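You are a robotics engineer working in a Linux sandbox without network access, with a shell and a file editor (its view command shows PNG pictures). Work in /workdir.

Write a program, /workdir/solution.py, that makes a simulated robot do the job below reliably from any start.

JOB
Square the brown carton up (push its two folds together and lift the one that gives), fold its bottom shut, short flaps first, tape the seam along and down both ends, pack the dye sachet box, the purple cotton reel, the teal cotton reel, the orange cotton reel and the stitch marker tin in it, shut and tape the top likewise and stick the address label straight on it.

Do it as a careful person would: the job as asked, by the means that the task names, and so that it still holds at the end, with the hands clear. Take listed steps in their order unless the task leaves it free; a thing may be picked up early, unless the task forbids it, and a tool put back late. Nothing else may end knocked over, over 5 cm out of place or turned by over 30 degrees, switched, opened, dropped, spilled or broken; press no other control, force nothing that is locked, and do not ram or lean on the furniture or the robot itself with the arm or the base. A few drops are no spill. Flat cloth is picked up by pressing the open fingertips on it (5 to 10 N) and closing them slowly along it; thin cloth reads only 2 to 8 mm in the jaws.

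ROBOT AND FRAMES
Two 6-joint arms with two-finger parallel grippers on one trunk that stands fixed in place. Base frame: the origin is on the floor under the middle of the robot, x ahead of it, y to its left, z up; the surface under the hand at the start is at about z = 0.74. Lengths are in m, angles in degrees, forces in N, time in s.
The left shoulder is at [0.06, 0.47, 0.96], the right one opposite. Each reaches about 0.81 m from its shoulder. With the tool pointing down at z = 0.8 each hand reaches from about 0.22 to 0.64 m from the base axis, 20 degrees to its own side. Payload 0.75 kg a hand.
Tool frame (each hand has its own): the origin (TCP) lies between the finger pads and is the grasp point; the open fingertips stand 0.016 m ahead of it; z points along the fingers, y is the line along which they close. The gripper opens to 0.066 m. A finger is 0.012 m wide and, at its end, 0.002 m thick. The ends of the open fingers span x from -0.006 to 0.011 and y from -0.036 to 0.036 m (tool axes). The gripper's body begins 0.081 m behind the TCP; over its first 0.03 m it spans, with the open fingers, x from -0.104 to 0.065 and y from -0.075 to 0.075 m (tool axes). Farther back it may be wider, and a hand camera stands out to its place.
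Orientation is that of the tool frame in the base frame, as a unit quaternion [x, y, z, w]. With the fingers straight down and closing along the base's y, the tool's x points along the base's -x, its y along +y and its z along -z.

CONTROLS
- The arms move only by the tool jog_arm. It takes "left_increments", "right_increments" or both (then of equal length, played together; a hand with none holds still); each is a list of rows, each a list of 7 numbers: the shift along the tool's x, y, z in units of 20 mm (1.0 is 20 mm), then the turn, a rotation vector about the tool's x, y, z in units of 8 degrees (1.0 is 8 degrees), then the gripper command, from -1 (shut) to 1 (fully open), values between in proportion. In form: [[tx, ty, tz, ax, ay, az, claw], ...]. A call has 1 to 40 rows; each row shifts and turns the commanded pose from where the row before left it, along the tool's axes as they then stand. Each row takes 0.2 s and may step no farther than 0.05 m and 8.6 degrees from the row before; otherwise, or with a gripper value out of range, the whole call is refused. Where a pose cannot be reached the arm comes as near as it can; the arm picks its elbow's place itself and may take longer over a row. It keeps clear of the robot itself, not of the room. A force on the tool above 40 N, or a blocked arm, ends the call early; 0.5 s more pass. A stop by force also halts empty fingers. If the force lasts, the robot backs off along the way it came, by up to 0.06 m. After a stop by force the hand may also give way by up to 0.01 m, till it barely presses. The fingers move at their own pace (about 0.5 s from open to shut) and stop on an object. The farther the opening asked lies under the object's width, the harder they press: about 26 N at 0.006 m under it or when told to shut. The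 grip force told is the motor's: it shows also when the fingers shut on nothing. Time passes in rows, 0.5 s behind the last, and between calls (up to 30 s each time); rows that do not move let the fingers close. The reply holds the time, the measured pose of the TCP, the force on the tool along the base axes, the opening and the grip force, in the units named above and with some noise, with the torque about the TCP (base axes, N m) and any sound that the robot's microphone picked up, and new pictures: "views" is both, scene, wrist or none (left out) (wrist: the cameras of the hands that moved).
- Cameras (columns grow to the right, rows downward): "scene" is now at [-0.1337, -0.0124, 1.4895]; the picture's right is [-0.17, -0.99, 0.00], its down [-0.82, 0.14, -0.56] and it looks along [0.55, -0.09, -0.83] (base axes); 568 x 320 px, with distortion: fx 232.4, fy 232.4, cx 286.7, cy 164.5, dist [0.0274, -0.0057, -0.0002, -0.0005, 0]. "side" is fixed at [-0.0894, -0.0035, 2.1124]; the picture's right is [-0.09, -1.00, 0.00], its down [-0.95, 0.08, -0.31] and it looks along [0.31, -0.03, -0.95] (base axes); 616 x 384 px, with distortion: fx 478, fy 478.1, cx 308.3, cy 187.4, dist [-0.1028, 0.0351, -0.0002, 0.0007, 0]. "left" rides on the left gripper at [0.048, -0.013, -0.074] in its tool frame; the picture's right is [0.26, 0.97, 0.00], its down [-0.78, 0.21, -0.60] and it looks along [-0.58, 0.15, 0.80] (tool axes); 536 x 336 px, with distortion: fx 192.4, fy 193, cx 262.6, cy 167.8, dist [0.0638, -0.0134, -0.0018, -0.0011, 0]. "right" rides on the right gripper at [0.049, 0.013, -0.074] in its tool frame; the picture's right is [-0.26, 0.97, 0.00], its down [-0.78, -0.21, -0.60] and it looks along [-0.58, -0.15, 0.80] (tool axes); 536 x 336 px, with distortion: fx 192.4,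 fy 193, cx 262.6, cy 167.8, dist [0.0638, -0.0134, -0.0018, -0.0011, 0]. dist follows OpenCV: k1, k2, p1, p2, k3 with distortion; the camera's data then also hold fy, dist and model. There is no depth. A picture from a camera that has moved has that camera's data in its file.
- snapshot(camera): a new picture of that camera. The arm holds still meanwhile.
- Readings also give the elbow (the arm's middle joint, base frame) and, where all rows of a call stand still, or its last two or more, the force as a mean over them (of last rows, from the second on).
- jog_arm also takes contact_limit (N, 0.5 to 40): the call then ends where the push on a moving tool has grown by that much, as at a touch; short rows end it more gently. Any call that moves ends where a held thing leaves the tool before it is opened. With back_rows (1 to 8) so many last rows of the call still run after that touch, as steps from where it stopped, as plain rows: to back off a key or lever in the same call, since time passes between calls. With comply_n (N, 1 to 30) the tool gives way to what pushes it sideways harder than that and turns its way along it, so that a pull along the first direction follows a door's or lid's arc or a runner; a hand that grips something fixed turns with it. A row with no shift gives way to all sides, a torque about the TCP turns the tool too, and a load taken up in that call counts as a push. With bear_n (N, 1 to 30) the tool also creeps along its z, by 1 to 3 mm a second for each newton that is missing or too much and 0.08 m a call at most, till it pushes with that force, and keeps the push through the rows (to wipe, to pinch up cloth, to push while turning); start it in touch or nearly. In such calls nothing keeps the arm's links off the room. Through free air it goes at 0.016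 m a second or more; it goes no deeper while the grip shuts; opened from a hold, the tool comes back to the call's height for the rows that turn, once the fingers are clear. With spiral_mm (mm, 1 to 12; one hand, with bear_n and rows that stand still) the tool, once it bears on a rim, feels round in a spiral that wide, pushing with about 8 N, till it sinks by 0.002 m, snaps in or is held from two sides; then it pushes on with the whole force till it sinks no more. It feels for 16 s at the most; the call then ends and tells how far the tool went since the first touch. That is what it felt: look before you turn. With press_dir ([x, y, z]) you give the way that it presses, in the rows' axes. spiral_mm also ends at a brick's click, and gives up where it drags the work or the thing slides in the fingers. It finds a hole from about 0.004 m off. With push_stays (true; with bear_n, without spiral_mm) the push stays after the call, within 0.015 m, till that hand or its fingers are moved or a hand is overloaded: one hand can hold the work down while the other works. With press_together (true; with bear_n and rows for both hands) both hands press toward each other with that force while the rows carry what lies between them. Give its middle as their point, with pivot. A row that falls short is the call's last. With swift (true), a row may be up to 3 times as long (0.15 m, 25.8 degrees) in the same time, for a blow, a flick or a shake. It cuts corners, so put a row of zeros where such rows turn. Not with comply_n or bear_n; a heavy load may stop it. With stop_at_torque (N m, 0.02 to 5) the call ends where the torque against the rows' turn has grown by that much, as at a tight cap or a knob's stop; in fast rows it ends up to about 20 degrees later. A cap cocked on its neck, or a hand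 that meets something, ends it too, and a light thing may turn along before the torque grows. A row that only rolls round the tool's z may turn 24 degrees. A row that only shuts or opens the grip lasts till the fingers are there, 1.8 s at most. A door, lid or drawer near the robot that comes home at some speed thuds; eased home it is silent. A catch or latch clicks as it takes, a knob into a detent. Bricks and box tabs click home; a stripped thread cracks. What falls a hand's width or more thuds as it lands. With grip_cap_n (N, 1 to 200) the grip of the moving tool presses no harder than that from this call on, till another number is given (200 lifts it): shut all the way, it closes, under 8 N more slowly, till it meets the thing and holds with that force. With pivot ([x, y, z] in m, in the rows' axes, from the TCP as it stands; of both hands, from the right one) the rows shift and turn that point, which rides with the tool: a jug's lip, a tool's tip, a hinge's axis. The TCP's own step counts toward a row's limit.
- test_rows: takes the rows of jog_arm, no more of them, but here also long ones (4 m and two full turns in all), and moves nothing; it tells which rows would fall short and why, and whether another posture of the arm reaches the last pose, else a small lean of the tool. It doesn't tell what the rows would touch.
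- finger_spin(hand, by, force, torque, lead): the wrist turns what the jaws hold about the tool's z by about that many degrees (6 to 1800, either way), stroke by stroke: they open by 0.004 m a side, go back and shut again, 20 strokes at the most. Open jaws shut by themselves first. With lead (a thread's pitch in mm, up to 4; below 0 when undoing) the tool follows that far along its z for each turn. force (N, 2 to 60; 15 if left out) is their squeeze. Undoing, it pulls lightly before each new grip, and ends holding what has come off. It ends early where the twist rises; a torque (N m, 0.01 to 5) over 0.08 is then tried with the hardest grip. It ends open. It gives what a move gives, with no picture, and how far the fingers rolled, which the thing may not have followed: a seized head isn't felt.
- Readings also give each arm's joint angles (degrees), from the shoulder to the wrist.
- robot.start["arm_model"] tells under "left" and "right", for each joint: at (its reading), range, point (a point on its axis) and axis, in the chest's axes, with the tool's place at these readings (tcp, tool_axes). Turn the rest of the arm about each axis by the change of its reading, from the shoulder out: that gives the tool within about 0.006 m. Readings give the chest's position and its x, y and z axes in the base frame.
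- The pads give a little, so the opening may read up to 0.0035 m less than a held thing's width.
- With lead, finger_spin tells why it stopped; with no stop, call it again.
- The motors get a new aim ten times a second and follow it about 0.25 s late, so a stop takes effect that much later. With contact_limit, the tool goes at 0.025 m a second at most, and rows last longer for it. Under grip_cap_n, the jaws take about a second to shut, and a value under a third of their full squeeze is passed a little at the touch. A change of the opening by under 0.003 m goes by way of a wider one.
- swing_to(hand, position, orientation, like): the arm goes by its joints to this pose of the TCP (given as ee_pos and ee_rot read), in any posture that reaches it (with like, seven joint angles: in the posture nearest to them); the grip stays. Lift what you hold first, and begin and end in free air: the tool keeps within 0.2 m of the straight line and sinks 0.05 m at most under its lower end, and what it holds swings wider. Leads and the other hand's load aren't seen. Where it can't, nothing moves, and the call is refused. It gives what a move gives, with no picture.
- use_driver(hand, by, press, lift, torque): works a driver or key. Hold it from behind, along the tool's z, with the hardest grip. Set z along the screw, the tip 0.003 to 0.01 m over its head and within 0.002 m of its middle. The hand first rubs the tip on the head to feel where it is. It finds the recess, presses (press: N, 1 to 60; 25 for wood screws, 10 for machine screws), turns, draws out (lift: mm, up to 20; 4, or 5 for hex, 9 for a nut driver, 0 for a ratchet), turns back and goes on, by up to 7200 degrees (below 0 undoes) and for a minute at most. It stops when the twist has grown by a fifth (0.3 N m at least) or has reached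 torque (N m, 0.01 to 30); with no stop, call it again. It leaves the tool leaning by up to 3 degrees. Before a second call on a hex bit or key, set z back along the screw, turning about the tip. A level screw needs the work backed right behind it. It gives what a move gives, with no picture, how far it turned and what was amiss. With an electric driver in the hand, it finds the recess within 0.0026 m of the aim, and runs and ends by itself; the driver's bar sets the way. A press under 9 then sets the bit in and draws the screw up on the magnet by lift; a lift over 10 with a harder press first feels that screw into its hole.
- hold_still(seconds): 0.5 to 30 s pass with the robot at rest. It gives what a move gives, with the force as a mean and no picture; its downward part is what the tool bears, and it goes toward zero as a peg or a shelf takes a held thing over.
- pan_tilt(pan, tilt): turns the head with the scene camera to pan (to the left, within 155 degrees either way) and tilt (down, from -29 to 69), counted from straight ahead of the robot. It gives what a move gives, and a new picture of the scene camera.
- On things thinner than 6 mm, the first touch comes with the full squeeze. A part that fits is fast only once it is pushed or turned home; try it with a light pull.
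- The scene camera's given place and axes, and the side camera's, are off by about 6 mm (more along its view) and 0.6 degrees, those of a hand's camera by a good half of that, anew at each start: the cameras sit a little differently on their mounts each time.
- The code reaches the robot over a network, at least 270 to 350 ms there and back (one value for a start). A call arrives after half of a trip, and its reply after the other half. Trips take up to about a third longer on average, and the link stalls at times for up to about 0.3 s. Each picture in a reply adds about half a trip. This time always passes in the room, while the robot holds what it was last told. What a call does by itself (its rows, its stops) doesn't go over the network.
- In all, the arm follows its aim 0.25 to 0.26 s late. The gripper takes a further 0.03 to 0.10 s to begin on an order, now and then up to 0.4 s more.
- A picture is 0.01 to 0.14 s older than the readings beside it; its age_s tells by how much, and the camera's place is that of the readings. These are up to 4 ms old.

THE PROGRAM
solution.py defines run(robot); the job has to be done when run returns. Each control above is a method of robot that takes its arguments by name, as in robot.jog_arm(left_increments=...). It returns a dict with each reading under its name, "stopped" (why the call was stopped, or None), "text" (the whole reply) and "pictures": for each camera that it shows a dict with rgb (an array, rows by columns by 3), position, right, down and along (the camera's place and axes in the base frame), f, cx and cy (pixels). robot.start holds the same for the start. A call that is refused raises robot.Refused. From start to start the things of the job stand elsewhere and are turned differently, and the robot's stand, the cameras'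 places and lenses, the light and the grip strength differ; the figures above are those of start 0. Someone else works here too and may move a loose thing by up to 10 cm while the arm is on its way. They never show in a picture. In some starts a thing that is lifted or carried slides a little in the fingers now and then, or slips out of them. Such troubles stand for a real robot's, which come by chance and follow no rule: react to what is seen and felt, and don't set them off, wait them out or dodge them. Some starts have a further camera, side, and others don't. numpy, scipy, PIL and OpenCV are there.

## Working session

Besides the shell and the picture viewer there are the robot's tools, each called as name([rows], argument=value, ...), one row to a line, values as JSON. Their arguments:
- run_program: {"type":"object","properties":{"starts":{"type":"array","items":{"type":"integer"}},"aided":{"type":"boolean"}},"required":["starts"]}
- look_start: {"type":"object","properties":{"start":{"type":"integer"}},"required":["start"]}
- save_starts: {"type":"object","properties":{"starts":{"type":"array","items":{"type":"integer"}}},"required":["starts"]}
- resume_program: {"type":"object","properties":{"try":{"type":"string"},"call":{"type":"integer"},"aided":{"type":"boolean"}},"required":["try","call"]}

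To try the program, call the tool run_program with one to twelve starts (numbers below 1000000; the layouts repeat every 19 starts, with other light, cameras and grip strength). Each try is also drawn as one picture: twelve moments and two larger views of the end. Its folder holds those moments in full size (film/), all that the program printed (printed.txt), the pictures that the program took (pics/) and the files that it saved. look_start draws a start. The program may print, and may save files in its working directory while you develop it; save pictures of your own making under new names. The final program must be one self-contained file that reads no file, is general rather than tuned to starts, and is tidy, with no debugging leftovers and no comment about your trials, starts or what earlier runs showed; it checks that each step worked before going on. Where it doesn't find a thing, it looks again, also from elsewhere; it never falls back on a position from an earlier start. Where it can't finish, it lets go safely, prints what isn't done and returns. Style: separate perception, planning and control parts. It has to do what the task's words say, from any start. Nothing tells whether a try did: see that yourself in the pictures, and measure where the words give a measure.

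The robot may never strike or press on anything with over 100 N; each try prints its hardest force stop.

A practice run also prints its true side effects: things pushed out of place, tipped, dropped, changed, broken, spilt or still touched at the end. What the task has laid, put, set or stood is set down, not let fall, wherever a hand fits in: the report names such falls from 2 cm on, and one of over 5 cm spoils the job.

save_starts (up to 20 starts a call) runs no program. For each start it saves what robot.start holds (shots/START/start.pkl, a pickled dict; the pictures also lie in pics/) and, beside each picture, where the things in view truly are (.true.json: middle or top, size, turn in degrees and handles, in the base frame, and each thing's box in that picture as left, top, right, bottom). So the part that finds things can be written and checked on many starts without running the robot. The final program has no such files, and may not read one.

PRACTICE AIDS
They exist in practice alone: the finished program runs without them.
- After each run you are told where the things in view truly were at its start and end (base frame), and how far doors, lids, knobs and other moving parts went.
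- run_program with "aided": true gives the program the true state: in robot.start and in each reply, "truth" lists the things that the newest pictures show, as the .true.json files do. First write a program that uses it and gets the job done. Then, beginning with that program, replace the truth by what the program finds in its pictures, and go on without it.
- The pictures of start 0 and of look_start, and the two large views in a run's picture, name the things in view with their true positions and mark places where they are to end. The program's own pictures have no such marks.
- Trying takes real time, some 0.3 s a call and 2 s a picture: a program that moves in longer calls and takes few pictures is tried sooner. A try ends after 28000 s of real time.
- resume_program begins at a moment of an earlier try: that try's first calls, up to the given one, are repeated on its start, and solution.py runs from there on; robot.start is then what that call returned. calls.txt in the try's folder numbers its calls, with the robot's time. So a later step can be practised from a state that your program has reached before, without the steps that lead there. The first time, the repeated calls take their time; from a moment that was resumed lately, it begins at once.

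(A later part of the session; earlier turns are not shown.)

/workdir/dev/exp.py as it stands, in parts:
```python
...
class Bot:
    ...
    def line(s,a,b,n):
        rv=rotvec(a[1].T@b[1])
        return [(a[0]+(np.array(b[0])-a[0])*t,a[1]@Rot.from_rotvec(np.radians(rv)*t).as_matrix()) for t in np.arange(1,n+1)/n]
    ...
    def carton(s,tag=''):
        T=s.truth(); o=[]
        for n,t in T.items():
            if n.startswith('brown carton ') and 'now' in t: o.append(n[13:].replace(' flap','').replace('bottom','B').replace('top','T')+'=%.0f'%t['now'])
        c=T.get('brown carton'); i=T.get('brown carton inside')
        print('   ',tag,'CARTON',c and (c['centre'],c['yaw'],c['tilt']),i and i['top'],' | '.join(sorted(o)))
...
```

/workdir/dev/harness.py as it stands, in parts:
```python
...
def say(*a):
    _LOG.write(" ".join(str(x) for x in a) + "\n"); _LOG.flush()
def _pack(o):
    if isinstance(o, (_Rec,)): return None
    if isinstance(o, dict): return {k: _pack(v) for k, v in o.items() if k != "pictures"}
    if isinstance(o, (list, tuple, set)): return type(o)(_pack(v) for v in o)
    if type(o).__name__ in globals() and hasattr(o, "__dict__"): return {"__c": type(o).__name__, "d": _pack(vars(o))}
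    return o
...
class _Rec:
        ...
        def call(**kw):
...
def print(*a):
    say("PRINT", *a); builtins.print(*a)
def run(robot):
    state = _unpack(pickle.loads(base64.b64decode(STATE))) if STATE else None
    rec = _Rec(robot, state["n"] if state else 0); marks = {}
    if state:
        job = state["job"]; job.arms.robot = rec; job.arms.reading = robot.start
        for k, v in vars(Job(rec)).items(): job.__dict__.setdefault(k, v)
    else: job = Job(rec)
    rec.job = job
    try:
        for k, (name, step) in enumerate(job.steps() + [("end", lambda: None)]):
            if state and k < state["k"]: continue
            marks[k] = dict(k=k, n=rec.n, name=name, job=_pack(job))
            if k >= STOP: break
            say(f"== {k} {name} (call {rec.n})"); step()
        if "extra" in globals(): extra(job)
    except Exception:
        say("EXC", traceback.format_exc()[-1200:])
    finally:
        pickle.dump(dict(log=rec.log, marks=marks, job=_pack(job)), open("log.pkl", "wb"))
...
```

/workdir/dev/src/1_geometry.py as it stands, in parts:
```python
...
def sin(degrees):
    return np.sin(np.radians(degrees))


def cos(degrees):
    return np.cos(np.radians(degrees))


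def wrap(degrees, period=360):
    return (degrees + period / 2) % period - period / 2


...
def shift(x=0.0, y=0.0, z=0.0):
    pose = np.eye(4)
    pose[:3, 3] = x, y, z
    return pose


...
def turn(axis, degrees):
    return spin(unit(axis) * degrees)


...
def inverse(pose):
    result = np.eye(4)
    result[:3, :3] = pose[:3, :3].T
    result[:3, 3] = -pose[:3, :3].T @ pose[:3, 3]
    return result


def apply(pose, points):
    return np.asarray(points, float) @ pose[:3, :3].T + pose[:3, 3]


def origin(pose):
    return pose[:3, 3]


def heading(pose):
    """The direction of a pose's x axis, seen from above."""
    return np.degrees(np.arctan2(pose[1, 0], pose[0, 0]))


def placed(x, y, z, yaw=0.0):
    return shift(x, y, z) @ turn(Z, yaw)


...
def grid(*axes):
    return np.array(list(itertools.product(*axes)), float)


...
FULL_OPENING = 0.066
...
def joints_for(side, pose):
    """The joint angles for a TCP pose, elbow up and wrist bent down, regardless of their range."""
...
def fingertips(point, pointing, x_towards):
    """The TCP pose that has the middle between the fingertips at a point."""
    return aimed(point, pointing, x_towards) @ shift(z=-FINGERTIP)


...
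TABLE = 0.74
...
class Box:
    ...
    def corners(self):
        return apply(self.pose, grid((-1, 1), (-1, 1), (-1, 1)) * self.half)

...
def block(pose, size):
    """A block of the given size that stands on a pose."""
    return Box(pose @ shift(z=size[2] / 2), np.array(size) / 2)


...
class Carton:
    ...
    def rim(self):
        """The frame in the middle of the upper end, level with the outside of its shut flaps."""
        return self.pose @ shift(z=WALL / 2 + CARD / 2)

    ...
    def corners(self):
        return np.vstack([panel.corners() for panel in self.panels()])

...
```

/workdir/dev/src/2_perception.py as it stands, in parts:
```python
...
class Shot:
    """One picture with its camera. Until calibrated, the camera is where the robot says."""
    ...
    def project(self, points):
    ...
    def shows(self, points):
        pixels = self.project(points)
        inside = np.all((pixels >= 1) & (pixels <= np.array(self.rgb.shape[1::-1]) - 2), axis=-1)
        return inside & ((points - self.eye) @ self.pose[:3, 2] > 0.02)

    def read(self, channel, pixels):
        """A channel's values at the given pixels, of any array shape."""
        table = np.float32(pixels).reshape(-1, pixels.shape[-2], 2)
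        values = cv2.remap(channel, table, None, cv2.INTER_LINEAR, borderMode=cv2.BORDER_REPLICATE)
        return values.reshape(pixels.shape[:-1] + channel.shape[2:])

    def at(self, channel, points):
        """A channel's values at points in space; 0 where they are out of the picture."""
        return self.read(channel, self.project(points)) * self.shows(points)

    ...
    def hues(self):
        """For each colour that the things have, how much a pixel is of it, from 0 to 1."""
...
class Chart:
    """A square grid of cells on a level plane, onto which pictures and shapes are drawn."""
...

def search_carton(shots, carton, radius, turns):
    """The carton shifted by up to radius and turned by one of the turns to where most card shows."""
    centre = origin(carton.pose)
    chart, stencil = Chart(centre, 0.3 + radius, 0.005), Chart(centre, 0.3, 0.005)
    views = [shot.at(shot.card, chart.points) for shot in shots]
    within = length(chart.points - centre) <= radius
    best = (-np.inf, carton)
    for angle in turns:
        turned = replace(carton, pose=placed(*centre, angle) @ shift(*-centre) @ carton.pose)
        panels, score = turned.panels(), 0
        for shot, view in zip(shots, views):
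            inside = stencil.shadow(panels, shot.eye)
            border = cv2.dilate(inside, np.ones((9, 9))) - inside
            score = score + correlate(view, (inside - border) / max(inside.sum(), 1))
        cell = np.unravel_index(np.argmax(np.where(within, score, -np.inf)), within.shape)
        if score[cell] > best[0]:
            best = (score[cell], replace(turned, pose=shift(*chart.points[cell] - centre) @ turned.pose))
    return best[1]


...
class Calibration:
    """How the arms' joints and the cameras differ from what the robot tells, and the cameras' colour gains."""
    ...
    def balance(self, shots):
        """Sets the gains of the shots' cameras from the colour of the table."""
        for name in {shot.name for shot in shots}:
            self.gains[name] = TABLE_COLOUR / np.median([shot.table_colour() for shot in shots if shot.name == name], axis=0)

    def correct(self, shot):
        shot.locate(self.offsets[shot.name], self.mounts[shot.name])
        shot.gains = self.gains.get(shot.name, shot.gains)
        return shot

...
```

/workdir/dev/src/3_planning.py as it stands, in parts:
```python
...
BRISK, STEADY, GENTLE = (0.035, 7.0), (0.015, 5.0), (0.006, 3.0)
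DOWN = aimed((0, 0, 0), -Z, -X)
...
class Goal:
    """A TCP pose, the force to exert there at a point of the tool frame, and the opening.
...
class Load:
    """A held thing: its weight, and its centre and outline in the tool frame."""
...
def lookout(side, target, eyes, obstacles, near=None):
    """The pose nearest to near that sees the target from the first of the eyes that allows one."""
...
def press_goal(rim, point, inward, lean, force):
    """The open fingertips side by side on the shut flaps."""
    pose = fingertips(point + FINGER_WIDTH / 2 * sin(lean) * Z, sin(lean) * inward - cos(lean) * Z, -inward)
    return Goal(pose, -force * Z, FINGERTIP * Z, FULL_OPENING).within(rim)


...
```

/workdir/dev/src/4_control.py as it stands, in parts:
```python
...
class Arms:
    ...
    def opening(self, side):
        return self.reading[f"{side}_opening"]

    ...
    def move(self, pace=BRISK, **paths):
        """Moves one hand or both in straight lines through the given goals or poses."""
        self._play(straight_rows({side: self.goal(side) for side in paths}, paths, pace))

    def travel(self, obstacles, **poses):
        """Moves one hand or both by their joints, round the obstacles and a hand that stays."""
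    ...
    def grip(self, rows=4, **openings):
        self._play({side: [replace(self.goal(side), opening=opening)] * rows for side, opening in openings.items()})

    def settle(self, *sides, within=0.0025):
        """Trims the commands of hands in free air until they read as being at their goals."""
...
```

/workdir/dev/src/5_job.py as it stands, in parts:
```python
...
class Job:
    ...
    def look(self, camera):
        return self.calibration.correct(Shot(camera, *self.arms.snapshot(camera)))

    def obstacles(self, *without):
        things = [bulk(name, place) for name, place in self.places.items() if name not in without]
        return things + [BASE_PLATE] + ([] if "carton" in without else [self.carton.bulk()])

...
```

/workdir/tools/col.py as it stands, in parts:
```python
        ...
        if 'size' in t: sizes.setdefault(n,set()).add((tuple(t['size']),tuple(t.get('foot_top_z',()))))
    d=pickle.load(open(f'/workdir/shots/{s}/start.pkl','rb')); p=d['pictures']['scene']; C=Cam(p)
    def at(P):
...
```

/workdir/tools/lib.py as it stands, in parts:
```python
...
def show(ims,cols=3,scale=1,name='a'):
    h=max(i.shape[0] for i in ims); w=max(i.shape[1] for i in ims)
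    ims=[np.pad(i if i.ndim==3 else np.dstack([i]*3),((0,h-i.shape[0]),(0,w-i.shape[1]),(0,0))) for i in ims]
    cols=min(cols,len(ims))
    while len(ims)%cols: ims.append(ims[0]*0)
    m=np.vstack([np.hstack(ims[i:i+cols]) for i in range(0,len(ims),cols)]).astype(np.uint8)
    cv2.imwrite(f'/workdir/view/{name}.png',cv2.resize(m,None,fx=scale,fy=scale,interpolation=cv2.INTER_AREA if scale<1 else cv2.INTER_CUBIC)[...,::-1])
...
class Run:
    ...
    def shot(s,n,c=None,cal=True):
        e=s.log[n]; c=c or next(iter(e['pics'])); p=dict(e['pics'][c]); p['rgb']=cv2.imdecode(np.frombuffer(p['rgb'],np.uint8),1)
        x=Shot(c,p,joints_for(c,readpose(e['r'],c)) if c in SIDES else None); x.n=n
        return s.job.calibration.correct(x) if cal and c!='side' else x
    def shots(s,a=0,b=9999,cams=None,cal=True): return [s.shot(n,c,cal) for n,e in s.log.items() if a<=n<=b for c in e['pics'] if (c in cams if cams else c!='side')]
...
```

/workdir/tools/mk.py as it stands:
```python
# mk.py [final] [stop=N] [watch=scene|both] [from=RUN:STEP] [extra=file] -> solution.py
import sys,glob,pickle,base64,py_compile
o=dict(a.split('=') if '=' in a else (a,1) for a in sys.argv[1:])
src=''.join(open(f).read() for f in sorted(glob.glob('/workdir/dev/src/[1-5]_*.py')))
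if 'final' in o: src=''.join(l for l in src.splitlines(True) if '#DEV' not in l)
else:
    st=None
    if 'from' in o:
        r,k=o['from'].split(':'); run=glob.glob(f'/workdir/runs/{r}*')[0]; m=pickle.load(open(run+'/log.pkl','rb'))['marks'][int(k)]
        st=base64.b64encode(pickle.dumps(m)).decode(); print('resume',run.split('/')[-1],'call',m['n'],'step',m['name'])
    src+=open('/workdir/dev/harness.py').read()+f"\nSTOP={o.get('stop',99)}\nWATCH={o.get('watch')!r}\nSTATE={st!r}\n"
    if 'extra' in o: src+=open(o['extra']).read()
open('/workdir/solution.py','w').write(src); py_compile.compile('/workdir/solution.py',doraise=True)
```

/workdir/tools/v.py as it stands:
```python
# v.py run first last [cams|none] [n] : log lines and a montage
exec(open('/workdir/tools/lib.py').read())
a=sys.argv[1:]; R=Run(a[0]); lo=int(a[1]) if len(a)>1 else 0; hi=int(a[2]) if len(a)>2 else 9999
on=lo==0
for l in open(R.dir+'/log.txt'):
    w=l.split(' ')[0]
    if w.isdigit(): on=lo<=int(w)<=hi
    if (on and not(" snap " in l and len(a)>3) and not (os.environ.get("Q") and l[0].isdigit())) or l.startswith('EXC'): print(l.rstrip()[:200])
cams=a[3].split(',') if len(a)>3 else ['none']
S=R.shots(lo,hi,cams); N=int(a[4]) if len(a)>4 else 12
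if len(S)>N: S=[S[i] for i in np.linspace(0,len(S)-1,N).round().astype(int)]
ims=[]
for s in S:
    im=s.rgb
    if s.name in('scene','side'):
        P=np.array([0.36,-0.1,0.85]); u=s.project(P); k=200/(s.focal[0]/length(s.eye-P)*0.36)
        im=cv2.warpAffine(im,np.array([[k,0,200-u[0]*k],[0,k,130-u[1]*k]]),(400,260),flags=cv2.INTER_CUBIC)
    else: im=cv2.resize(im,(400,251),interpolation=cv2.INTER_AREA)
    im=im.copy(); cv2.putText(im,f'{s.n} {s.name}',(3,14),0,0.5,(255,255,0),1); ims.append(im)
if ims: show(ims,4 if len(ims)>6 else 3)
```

View /workdir/view/a.png

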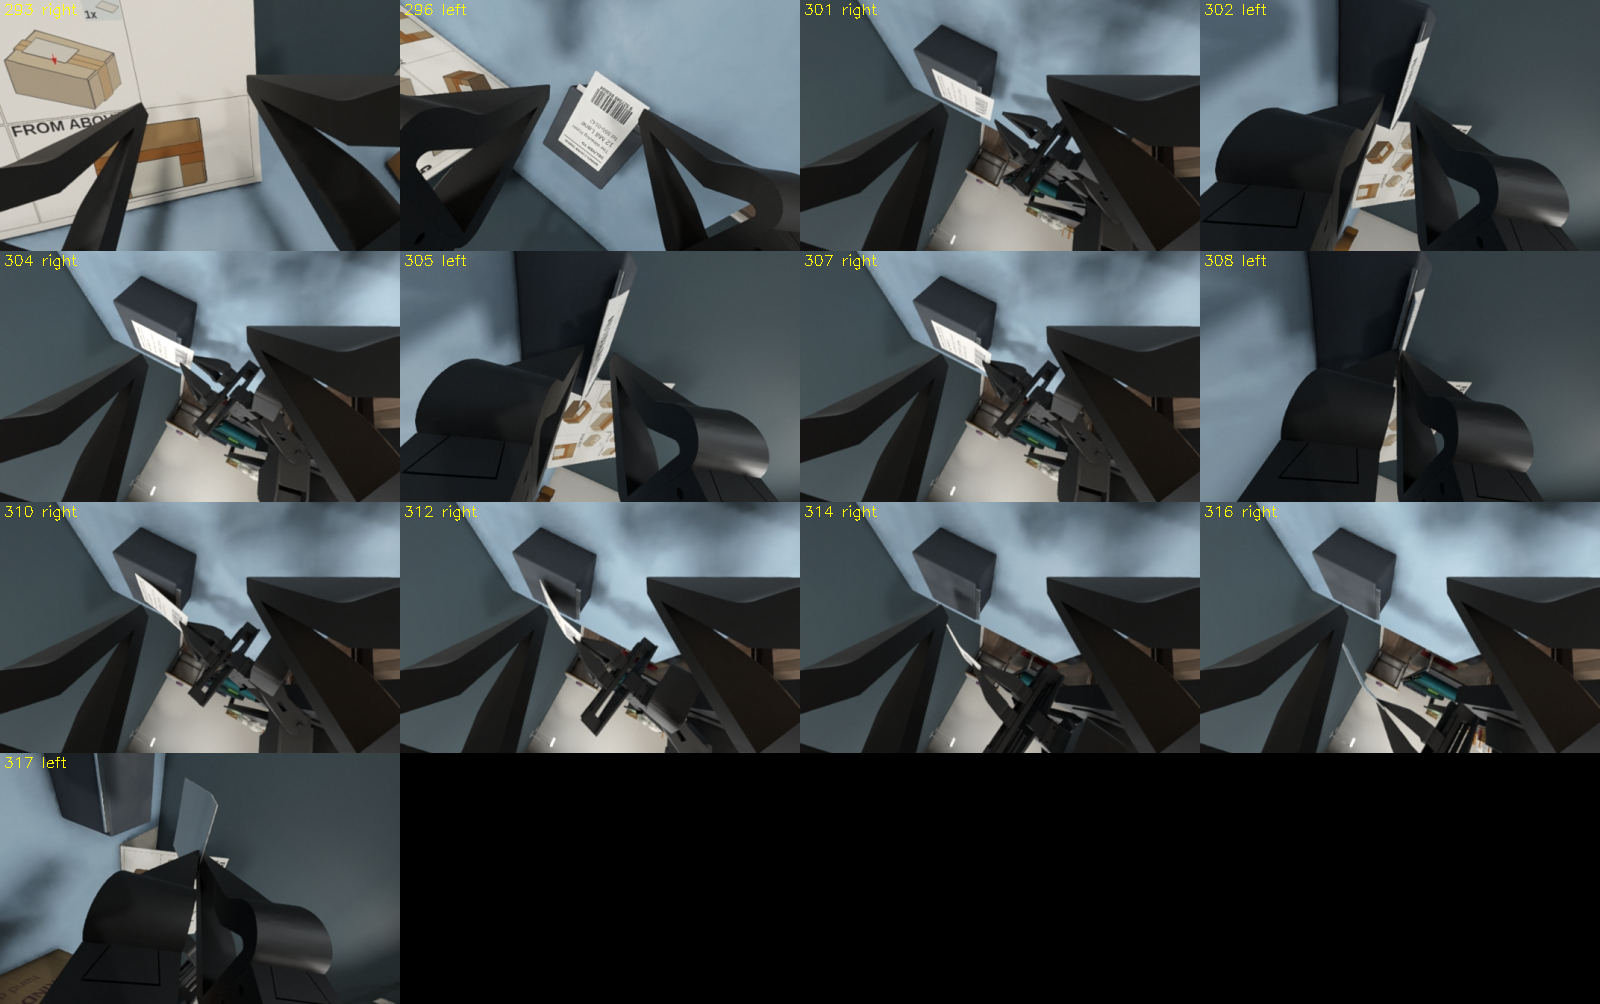

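```bash
cd /workdir
python3 - <<'EOF'
exec(open('/workdir/tools/lib.py').read())
R=Run('061'); s=R.shot(293)
place=R.job.places['leaflet']; F=place@turn(Y,20)
ys=np.linspace(0.0,-0.22,880); zs=np.linspace(0.15,0,600)
P=apply(F,np.array([[(0,y,z) for y in ys] for z in zs]))
show([s.read(s.rgb,s.project(P))],1,1)
print(R.marks.keys(), max(R.log))
EOF
```

```text
dict_keys([18]) 318
```

View /workdir/view/a.png

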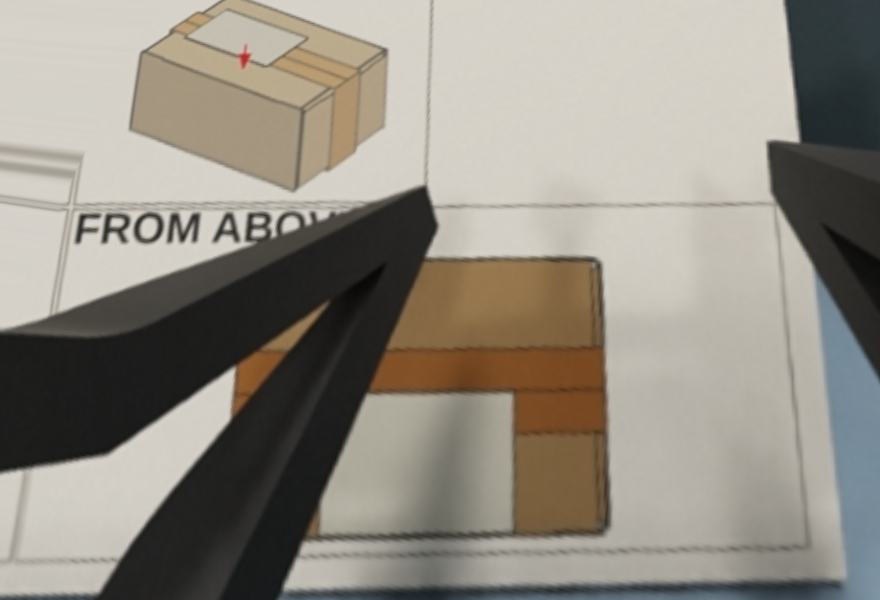

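```bash
cd /workdir && python3 - <<'EOF'
import re
p='/workdir/dev/harness.py'; s=open(p).read()
s=s.replace('''        if "extra" in globals(): extra(job)
''','''        if "extra" in globals():
            extra(job); marks[99] = dict(k=99, n=rec.n, name="extra", job=_pack(job))
''')
open(p,'w').write(s)
p='/workdir/tools/mk.py'; s=open(p).read()
s=s.replace("m=pickle.load(open(run+'/log.pkl','rb'))['marks'][int(k)]","D=pickle.load(open(run+'/log.pkl','rb')); m=dict(k=99,n=D['log'][-1]['n'],name='end',job=D['job']) if k=='end' else D['marks'][int(k)]")
open(p,'w').write(s)
EOF
cat > dev/x5.py <<'EOF'
def lab(job,cam="scene"):
    job.look(cam); t={t["name"]:t for t in job.arms.robot.last.get("truth",[])}.get("address label"); rim=job.carton.rim
    if t: say("   label",np.round(apply(inverse(rim),np.array(t["centre"])+(-0.003,-0.003,0))*1000),"yaw",round(wrap(t["yaw"]+90-heading(rim))),"tilt",t["tilt"],t["foot_top_z"], "o",job.arms.opening("left"))
def tips(F,along,height,pitch,opening=0.0):
    return Goal(F@fingertips((along,0,height),cos(pitch)*X-sin(pitch)*Z,Y),opening=opening)
def rub(F,along,height,force):
    return replace(press_goal(F,np.array([along,0,height]),-X,20,force),opening=0.045,pose=F@fingertips(np.array([along,0,height+0.002]),-sin(20)*X-cos(20)*Z,-X))
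def extra(job):
    arms=job.arms; F=job.carton.rim@shift(y=0.03)
    job.travel(right=rub(F,0.11,0.07,0).pose); arms.grip(rows=1,right=0.045)
    arms.hands["left"].load=Load(0,np.zeros(3),grid((-0.038,0.038),(0,-0.03),(0.06,0.11)))
    job.travel(left=tips(F,-0.032,0.1,15).pose)
    arms.move(STEADY,left=tips(F,-0.032,0.06,15)); arms.settle("left",within=0.0015); lab(job); job.look("right")
    arms.move(GENTLE,left=tips(F,-0.032,0.044,15)); lab(job); job.look("right")
    arms.move(GENTLE,left=[tips(F,-0.038,0.03,17),tips(F,-0.042,0.016,21)]); lab(job); job.look("right")
    arms.move(GENTLE,left=tips(F,-0.0425,0.007,26)); lab(job); job.look("right")
    arms.move(STEADY,right=[rub(F,0.045,0.04,0),rub(F,0.045,0.012,0)])
    arms.move(GENTLE,right=rub(F,0.045,0,6)); lab(job)
    arms.move(GENTLE,right=rub(F,-0.005,0,6)); lab(job); job.look("right")
    arms.move(GENTLE,left=[tips(F,-0.0425,0.01,26,0.008)]*3); lab(job); job.look("right")
    arms.move(GENTLE,left=tips(F,-0.065,0.01,26,0.008)); lab(job); job.look("right")
    arms.move(GENTLE,left=[tips(F,-0.09,0.012,26,0.008),tips(F,-0.11,0.06,26,0.008)]); lab(job); job.look("right")
    arms.hands["left"].load=None
    job.travel(left=lookout("left",origin(F),[origin(F)+(-0.05,0.2,0.1),origin(F)+(-0.05,0.24,0.16)],job.obstacles())); arms.grip(left=FULL_OPENING)
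    lab(job,"left")
    arms.move(GENTLE,right=rub(F,-0.056,0,6)); lab(job,"left")
    arms.move(GENTLE,right=rub(F,0.052,0,6)); lab(job,"left")
    arms.move(STEADY,right=[rub(F,0.052,0.02,0),rub(F,0.12,0.1,0)]); lab(job,"left"); lab(job)
EOF
python3 tools/mk.py from=061:end extra=dev/x5.py
```

```text
resume 061_start15 call 318 step end
```

resume_program(try="061_start15", call=318, aided=true)

```text
start 15: the program ran to its end; ended at 849 s after 43 calls; force stops 0; side effects: none; picture: runs/062_start15/film.png
truly, at the start (base frame, m): brown carton middle [0.442, -0.045, 0.742], turned -90.0 degrees; dye sachet box middle [0.449, 0.183, 0.755], turned 10.0 degrees; brown carton inside top [0.397, -0.045, 0.818], turned -90.0 degrees; purple cotton reel middle [0.362, 0.306, 0.761], turned -159.0 degrees; teal cotton reel middle [0.337, 0.23, 0.761], turned -80.0 degrees; orange cotton reel middle [0.479, 0.308, 0.761], turned -128.0 degrees; stitch marker tin middle [0.38, 0.399, 0.753], turned 77.0 degrees; address label middle [0.562, 0.23, 0.815], turned -90.0 degrees; brown carton left bottom flap middle [0.357, -0.01, 0.748], turned to 0.0 degrees (shut 90.0, open 0.0); brown carton front bottom flap middle [0.353, -0.045, 0.742], turned to 0.0 degrees (shut 90.0, open 0.0); brown carton left wall middle [0.442, -0.01, 0.748], turned to 2.0 degrees (shut 90.0, open 0.0); brown carton back bottom flap middle [0.353, -0.195, 0.751], turned to 0.0 degrees (shut 90.0, open 0.0); brown carton left top flap middle [0.527, -0.01, 0.748], turned to 0.0 degrees (shut 90.0, open 0.0); brown carton back wall middle [0.442, -0.195, 0.751], turned to 178.0 degrees (shut 90.0, open 0.0); brown carton front top flap middle [0.531, -0.045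, 0.742], turned to 0.0 degrees (shut 90.0, open 0.0); brown carton back top flap middle [0.531, -0.195, 0.751], turned to 0.0 degrees (shut 90.0, open 0.0)
truly, at the end (base frame, m): brown carton middle [0.396, -0.006, 0.792], turned -33.0 degrees; address label middle [0.374, -0.044, 0.845], turned -122.0 degrees; brown carton left top flap middle [0.295, -0.031, 0.831], turned to 102.9 degrees (shut 90.0, open 0.0); brown carton right top flap middle [0.419, -0.114, 0.831], turned to 102.9 degrees (shut 90.0, open 0.0); brown carton front top flap middle [0.375, -0.038, 0.843], turned to 90.6 degrees (shut 90.0, open 0.0); brown carton left wall middle [0.263, -0.012, 0.792], turned to 87.4 degrees (shut 90.0, open 0.0); brown carton back top flap middle [0.339, -0.106, 0.843], turned to 90.3 degrees (shut 90.0, open 0.0); brown carton right wall middle [0.451, -0.133, 0.792], turned to 87.4 degrees (shut 90.0, open 0.0); brown carton front bottom flap middle [0.375, -0.038, 0.742], turned to 90.0 degrees (shut 90.0, open 0.0); brown carton back wall middle [0.318, -0.139, 0.792], turned to 92.6 degrees (shut 90.0, open 0.0); leaflet middle [0.741, -0.12, 0.873], turned -90.0 degrees; label feeder middle [0.588, 0.23, 0.777], turned -90.0 degrees; red tape gun middle [0.481, -0.457, 0.769], turned 10.0 degrees
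truly, parts that move: brown carton left bottom flap turns from 90 (shut) to 0 (open) degrees: 0 at the start, 0 to 0 on the way, 0 at the end; brown carton front bottom flap turns from 90 (shut) to 0 (open) degrees: 0 at the start, 0 to 90.1 on the way, 90 at the end; brown carton left wall turns from 90 (shut) to 0 (open) degrees: 2 at the start, 2 to 87.4 on the way, 87.4 at the end; brown carton back bottom flap turns from 90 (shut) to 0 (open) degrees: 0 at the start, 0 to 0 on the way, 0 at the end; brown carton left top flap turns from 90 (shut) to 0 (open) degrees: 0 at the start, 0 to 103.2 on the way, 102.9 at the end; brown carton back wall turns from 90 (shut) to 0 (open) degrees: 178 at the start, 92.6 to 178 on the way, 92.6 at the end; brown carton front top flap turns from 90 (shut) to 0 (open) degrees: 0 at the start, 0 to 90.6 on the way, 90.6 at the end; brown carton back top flap turns from 90 (shut) to 0 (open) degrees: 0 at the start, 0 to 90.5 on the way, 90.3 at the end
```

```bash
cd /workdir && python3 tools/v.py - 0 999 left,right 12
```

```text
320 t795 extra:1753 jog_ | r [ 0.446 -0.116  0.932] e[ 3 -2  1] r0.6 o0.0451
322 t800 extra:1756 jog_ | l [ 0.315 -0.017  0.908] e[4 1 0] r0.1 o0.0000
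323 t801 extra:1756 jog_ | l [ 0.309 -0.019  0.907] e[-3 -1 -1] r0.6 o0.0000
324 t802 extra:1756 jog_ | l [ 0.311 -0.018  0.912] e[-1  0  4] r0.6 o0.0000
325 t803 extra:1756 jog_ | l [ 0.313 -0.018  0.906] e[ 1  0 -2] r0.4 o0.0000
   label [ 6. 32. 38.] yaw 0 tilt 30 [0.857, 0.908] o 0.0
328 t806 extra:1757 jog_ | l [ 0.314 -0.018  0.889] e[ 3  0 -3] r0.2 o0.0000
   label [ 8. 33. 24.] yaw 0 tilt 27 [0.844, 0.891] o 0.0
331 t809 extra:1758 jog_ | l [ 0.305 -0.012  0.863] e[ 1  0 -3] r0.4 o0.0000
   label [ 1. 32. 10.] yaw 0 tilt 6 [0.844, 0.864] o 0.0
334 t811 extra:1759 jog_ | l [ 0.306 -0.013  0.86 ] e[ 2 -1  2] r0.3 o0.0000
   label [ 2. 31.  9.] yaw 0 tilt 0 [0.844, 0.862] o 0.0
337 t814 extra:1760 jog_ | r [ 0.392 -0.075  0.872] e[ 2  1 -1] r0.4 o0.0451
338 t816 extra:1761 jog_ | r [ 0.391 -0.076  0.858] e[ 1  0 -3] r0.5 F[ 6  4 13] T0.40 o0.0446
   label [ 3. 32.  9.] yaw 0 tilt 1 [0.844, 0.862] o 0.0
340 t819 extra:1762 jog_ | r [ 0.361 -0.055  0.858] e[11 -9 -3] r1.0 F[12  8  3] T0.47 o0.0451
   label [ 2. 31.  9.] yaw 0 tilt 1 [0.844, 0.862] o 0.0
343 t821 extra:1763 jog_ | l [ 0.306 -0.013  0.862] e[ 3 -1  1] r0.5 o0.0084
   label [ 1. 32.  8.] yaw 0 tilt 1 [0.844, 0.859] o 0.0084
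346 t824 extra:1764 jog_ | l [0.288 0.001 0.86 ] e[ 3  0 -1] r0.5 o0.0084
   label [-21.  38.   7.] yaw 6 tilt 1 [0.844, 0.858] o 0.0084
349 t828 extra:1765 jog_ | l [0.251 0.026 0.91 ] e[ 2 -1 -1] r0.2 o0.0084
   label [-22.  37.   1.] yaw 6 tilt 1 [0.844, 0.845] o 0.0084
353 t837 extra:1767 jog_ | l [0.319 0.077 0.902] e[2 0 0] r0.5
   label [-22.  37.   1.] yaw 6 tilt 1 [0.844, 0.845] o 0.0656
355 t840 extra:1769 jog_ | r [ 0.31  -0.019  0.858] e[ 1 -3 -3] r0.4 F[ 7  8 -1] T0.28 o0.0451
   label [-28.  38.   1.] yaw 7 tilt 1 [0.844, 0.845] o 0.0656
357 t845 extra:1770 jog_ | r [ 0.391 -0.074  0.858] e[-5  6 -4] r1.1 F[-11  -7   5] T0.34 o0.0451
   label [18. 42.  1.] yaw 4 tilt 1 [0.844, 0.845] o 0.0656
359 t848 extra:1771 jog_ | r [ 0.454 -0.124  0.959] e[ 3 -4 -2] r0.1 o0.0451
   label [18. 42.  1.] yaw 4 tilt 1 [0.844, 0.845] o 0.0656
   label [18. 42.  1.] yaw 4 tilt 1 [0.844, 0.845] o 0.0656
```

View /workdir/view/a.png

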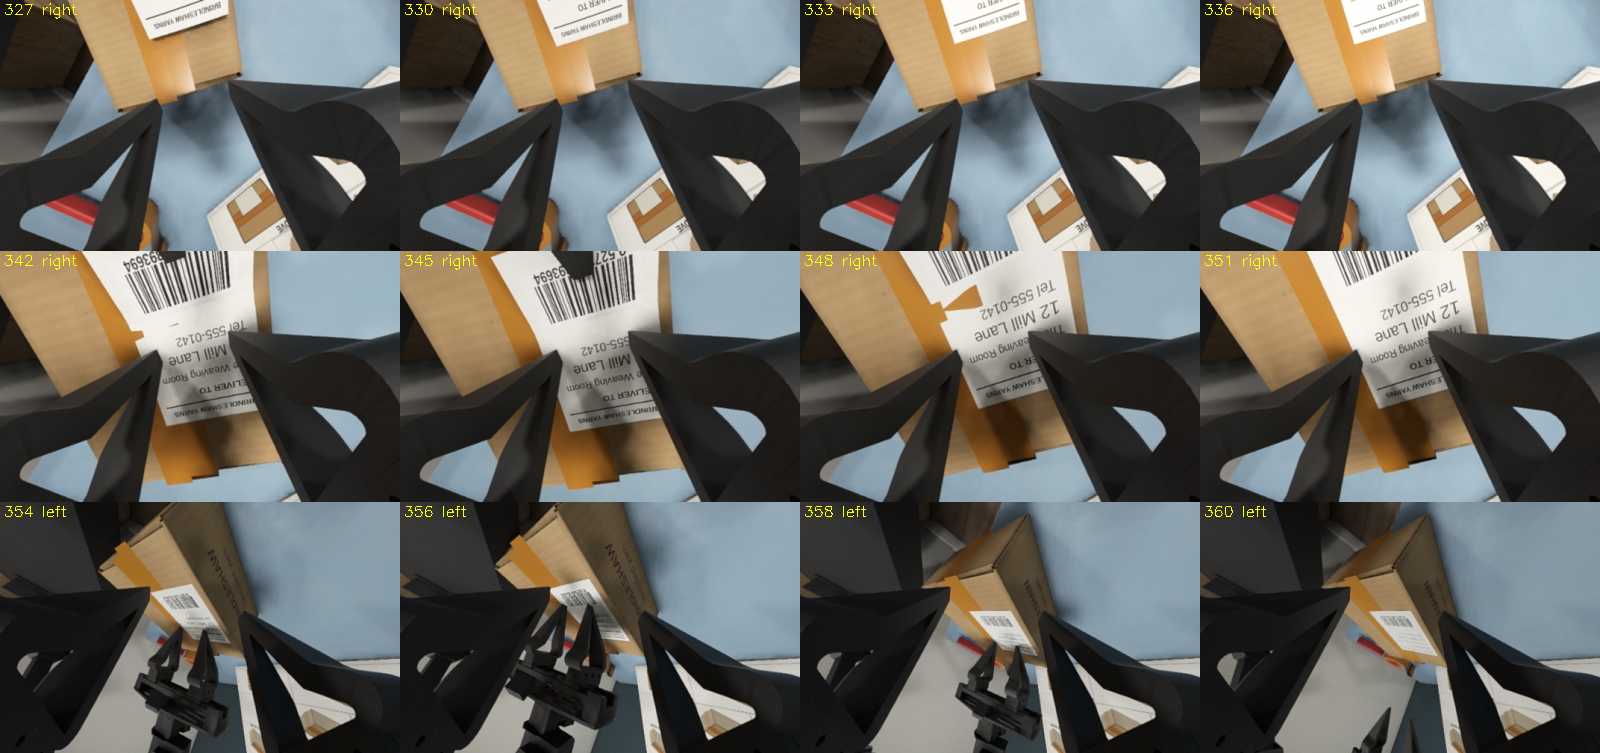

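```bash
cd /workdir
cat > /tmp/t4.py <<'EOF'
exec(open('/workdir/tools/lib.py').read())
L=pickle.load(open('/workdir/dev/layouts.pkl','rb')); ims=[]
for s in sorted(L):
    st=pickle.load(open(f'/workdir/shots/{s}/start.pkl','rb')); sh=Shot('scene',st['pictures']['scene'])
    xs=np.arange(0.8,0.1,-0.004); ys=np.arange(0.65,-0.9,-0.004)
    P=np.array([[(x,y,TABLE) for y in ys] for x in xs]); im=(sh.read(sh.rgb,sh.project(P))*sh.shows(P)[...,None]).astype(np.uint8).copy()
    px=lambda p:(int((0.65-p[1])/0.004),int((0.8-p[0])/0.004))
    for x in (0.2,0.3): cv2.line(im,px((x,0.65)),px((x,0.55)),(255,255,0)); cv2.line(im,px((x,-0.8)),px((x,-0.9)),(255,255,0))
    for y in (0,0.2,0.4): cv2.line(im,px((0.1,y)),px((0.15,y)),(255,255,0))
    for pl,col in ((placed(0.33,-0.07,TABLE,-35),(255,0,0)),(placed(0.29,0.02,TABLE,-88),(0,255,0))):
        c=apply(pl,[(-.113,-.078,0),(.113,-.078,0),(.113,.078,0),(-.113,.078,0)]); cv2.polylines(im,[np.array([px(p) for p in c])],True,col)
    cv2.putText(im,str(s),(3,14),0,0.5,(255,255,0),1); ims.append(im)
show(ims,4,1.0)
EOF
python3 /tmp/t4.py
```

```text
(no output)
```

View /workdir/view/a.png

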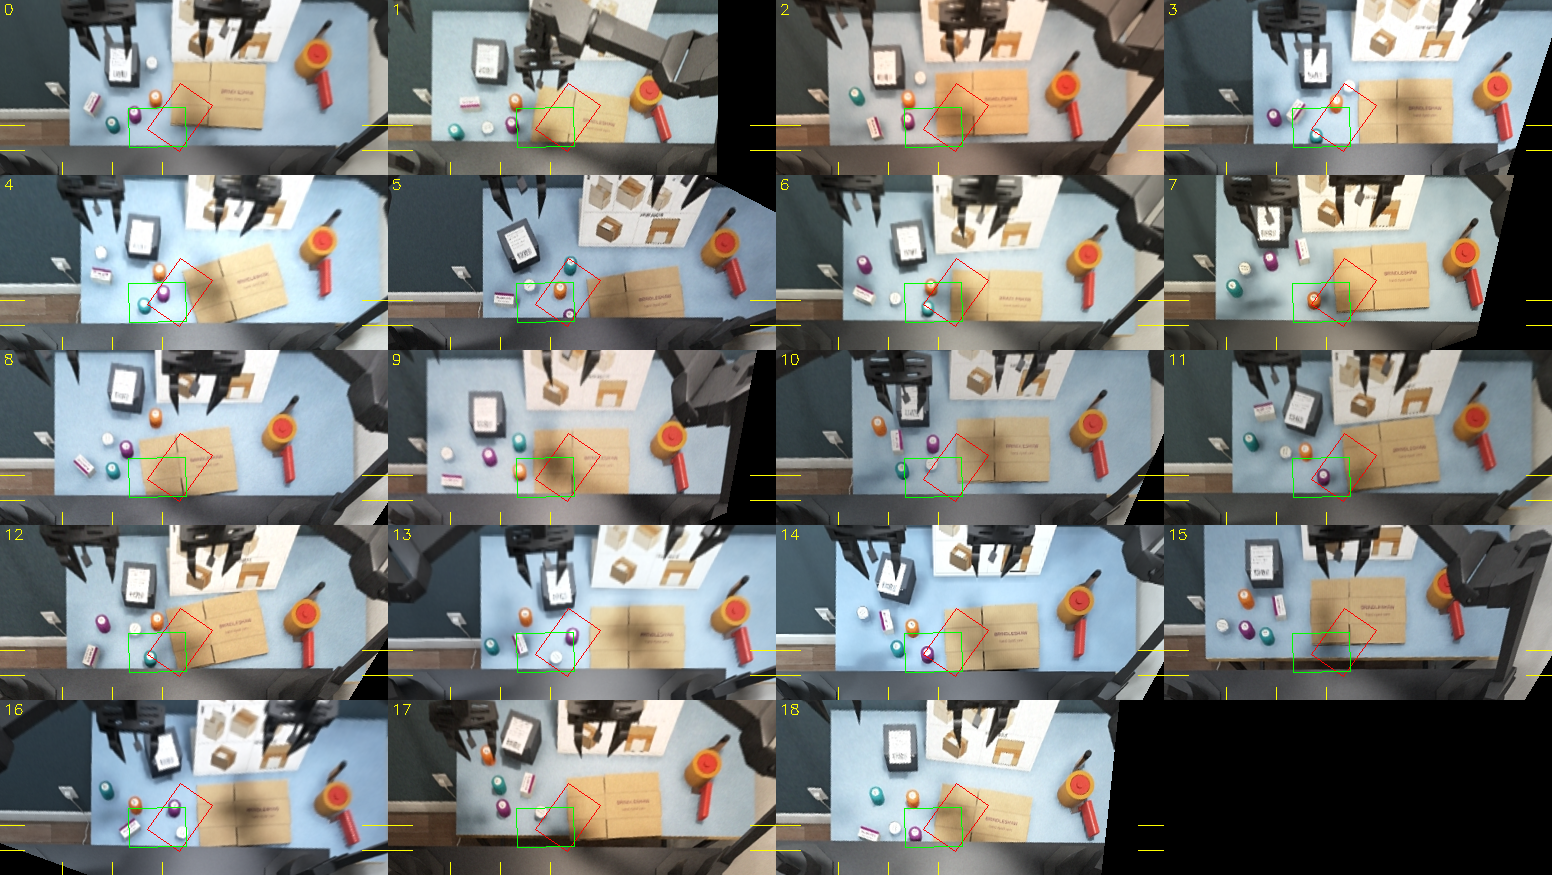

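```bash
cd /workdir
python3 - <<'EOF'
p='/workdir/dev/src/2_perception.py'; s=open(p).read()
s=s.replace('''def search_carton(''','''def table_top(shot):
    """The part of the table that is seen to be there, as a flat block."""
    chart = Chart((0.4, -0.1, TABLE), 0.8, 0.005)
    bare = cv2.morphologyEx(np.uint8(shot.at(shot.hues["table"], chart.points) > 0.4), cv2.MORPH_OPEN, np.ones((3, 3)))
    _, parts, sizes, _ = cv2.connectedComponentsWithStats(bare * (chart.points[..., 0] < 0.6))
    points = chart.points[(parts > 0) & (sizes[parts, cv2.CC_STAT_AREA] > 400)]
    (near, right), (_, left) = np.percentile(points[:, :2], (1, 99), axis=0)
    return block(shift((near + 0.8) / 2, (left + right) / 2, TABLE), (0.8 - near, left - right, 0.0))


def search_carton(''')
open(p,'w').write(s)
EOF
cat > /tmp/t5.py <<'EOF'
exec(open('/workdir/tools/lib.py').read())
L=pickle.load(open('/workdir/dev/layouts.pkl','rb'))
for s in sorted(L):
    st=pickle.load(open(f'/workdir/shots/{s}/start.pkl','rb')); sh=Shot('scene',st['pictures']['scene']); C=Calibration(); C.balance([sh]); C.correct(sh)
    T=table_top(sh); c=T.corners(); print(s,c.min(0)[:2],c.max(0)[1].round(3)); L[s]['table']=(T.pose,T.half)
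pickle.dump(L,open('/workdir/dev/layouts.pkl','wb'))
for r in ('042','043','044','045','046'):
  for d in glob.glob(f'/workdir/runs/{r}*'):
    try:
        R=Run(d); c=table_top(R.shots(0,9,['scene'])[-1]).corners(); print(R.name,c.min(0)[:2],c.max(0)[1].round(3))
    except Exception as e: print(d,repr(e)[:50])
import timeit; P=shift(0.3,0.1,0.9)@DOWN; print(timeit.timeit(lambda:joints_for('left',P),number=1000),'ms')
print(L[5]['places'].keys())
EOF
python3 /tmp/t5.py
```

```text
0 [ 0.22 -0.81] 0.37
1 [ 0.235 -0.655] 0.475
2 [ 0.23  -0.735] 0.435
3 [ 0.225 -0.845] 0.29
4 [ 0.21 -0.86] 0.325
5 [ 0.23  -0.895] 0.265
6 [ 0.22 -0.77] 0.375
7 [ 0.22 -0.66] 0.44
8 [ 0.22 -0.75] 0.43
9 [ 0.225 -0.69 ] 0.49
10 [ 0.225 -0.835] 0.34
11 [ 0.23  -0.805] 0.375
12 [ 0.23 -0.8 ] 0.38
13 [-0.095 -0.895] 0.42
14 [ 0.22 -0.78] 0.41
15 [ 0.28 -0.7 ] 0.48
16 [ 0.2  -0.89] 0.28
17 [ 0.27 -0.8 ] 0.37
18 [ 0.235 -0.68 ] 0.43
/workdir/runs/042_start2 TypeError('list indices must be integers or slices
/workdir/runs/042_start15 TypeError('list indices must be integers or slices
/workdir/runs/043_start15 TypeError('list indices must be integers or slices
044_start13 [-0.02 -0.89] 0.685
044_start5 [ 0.205 -0.895] 0.685
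045_start5 [ 0.205 -0.895] 0.27
045_start13 [ 0.205 -0.895] 0.28
046_start15 [ 0.27  -0.715] 0.47
0.040179649000492645 ms
dict_keys(['dye sachet box', 'purple cotton reel', 'teal cotton reel', 'orange cotton reel', 'stitch marker tin', 'address label', 'tape gun', 'leaflet'])
```

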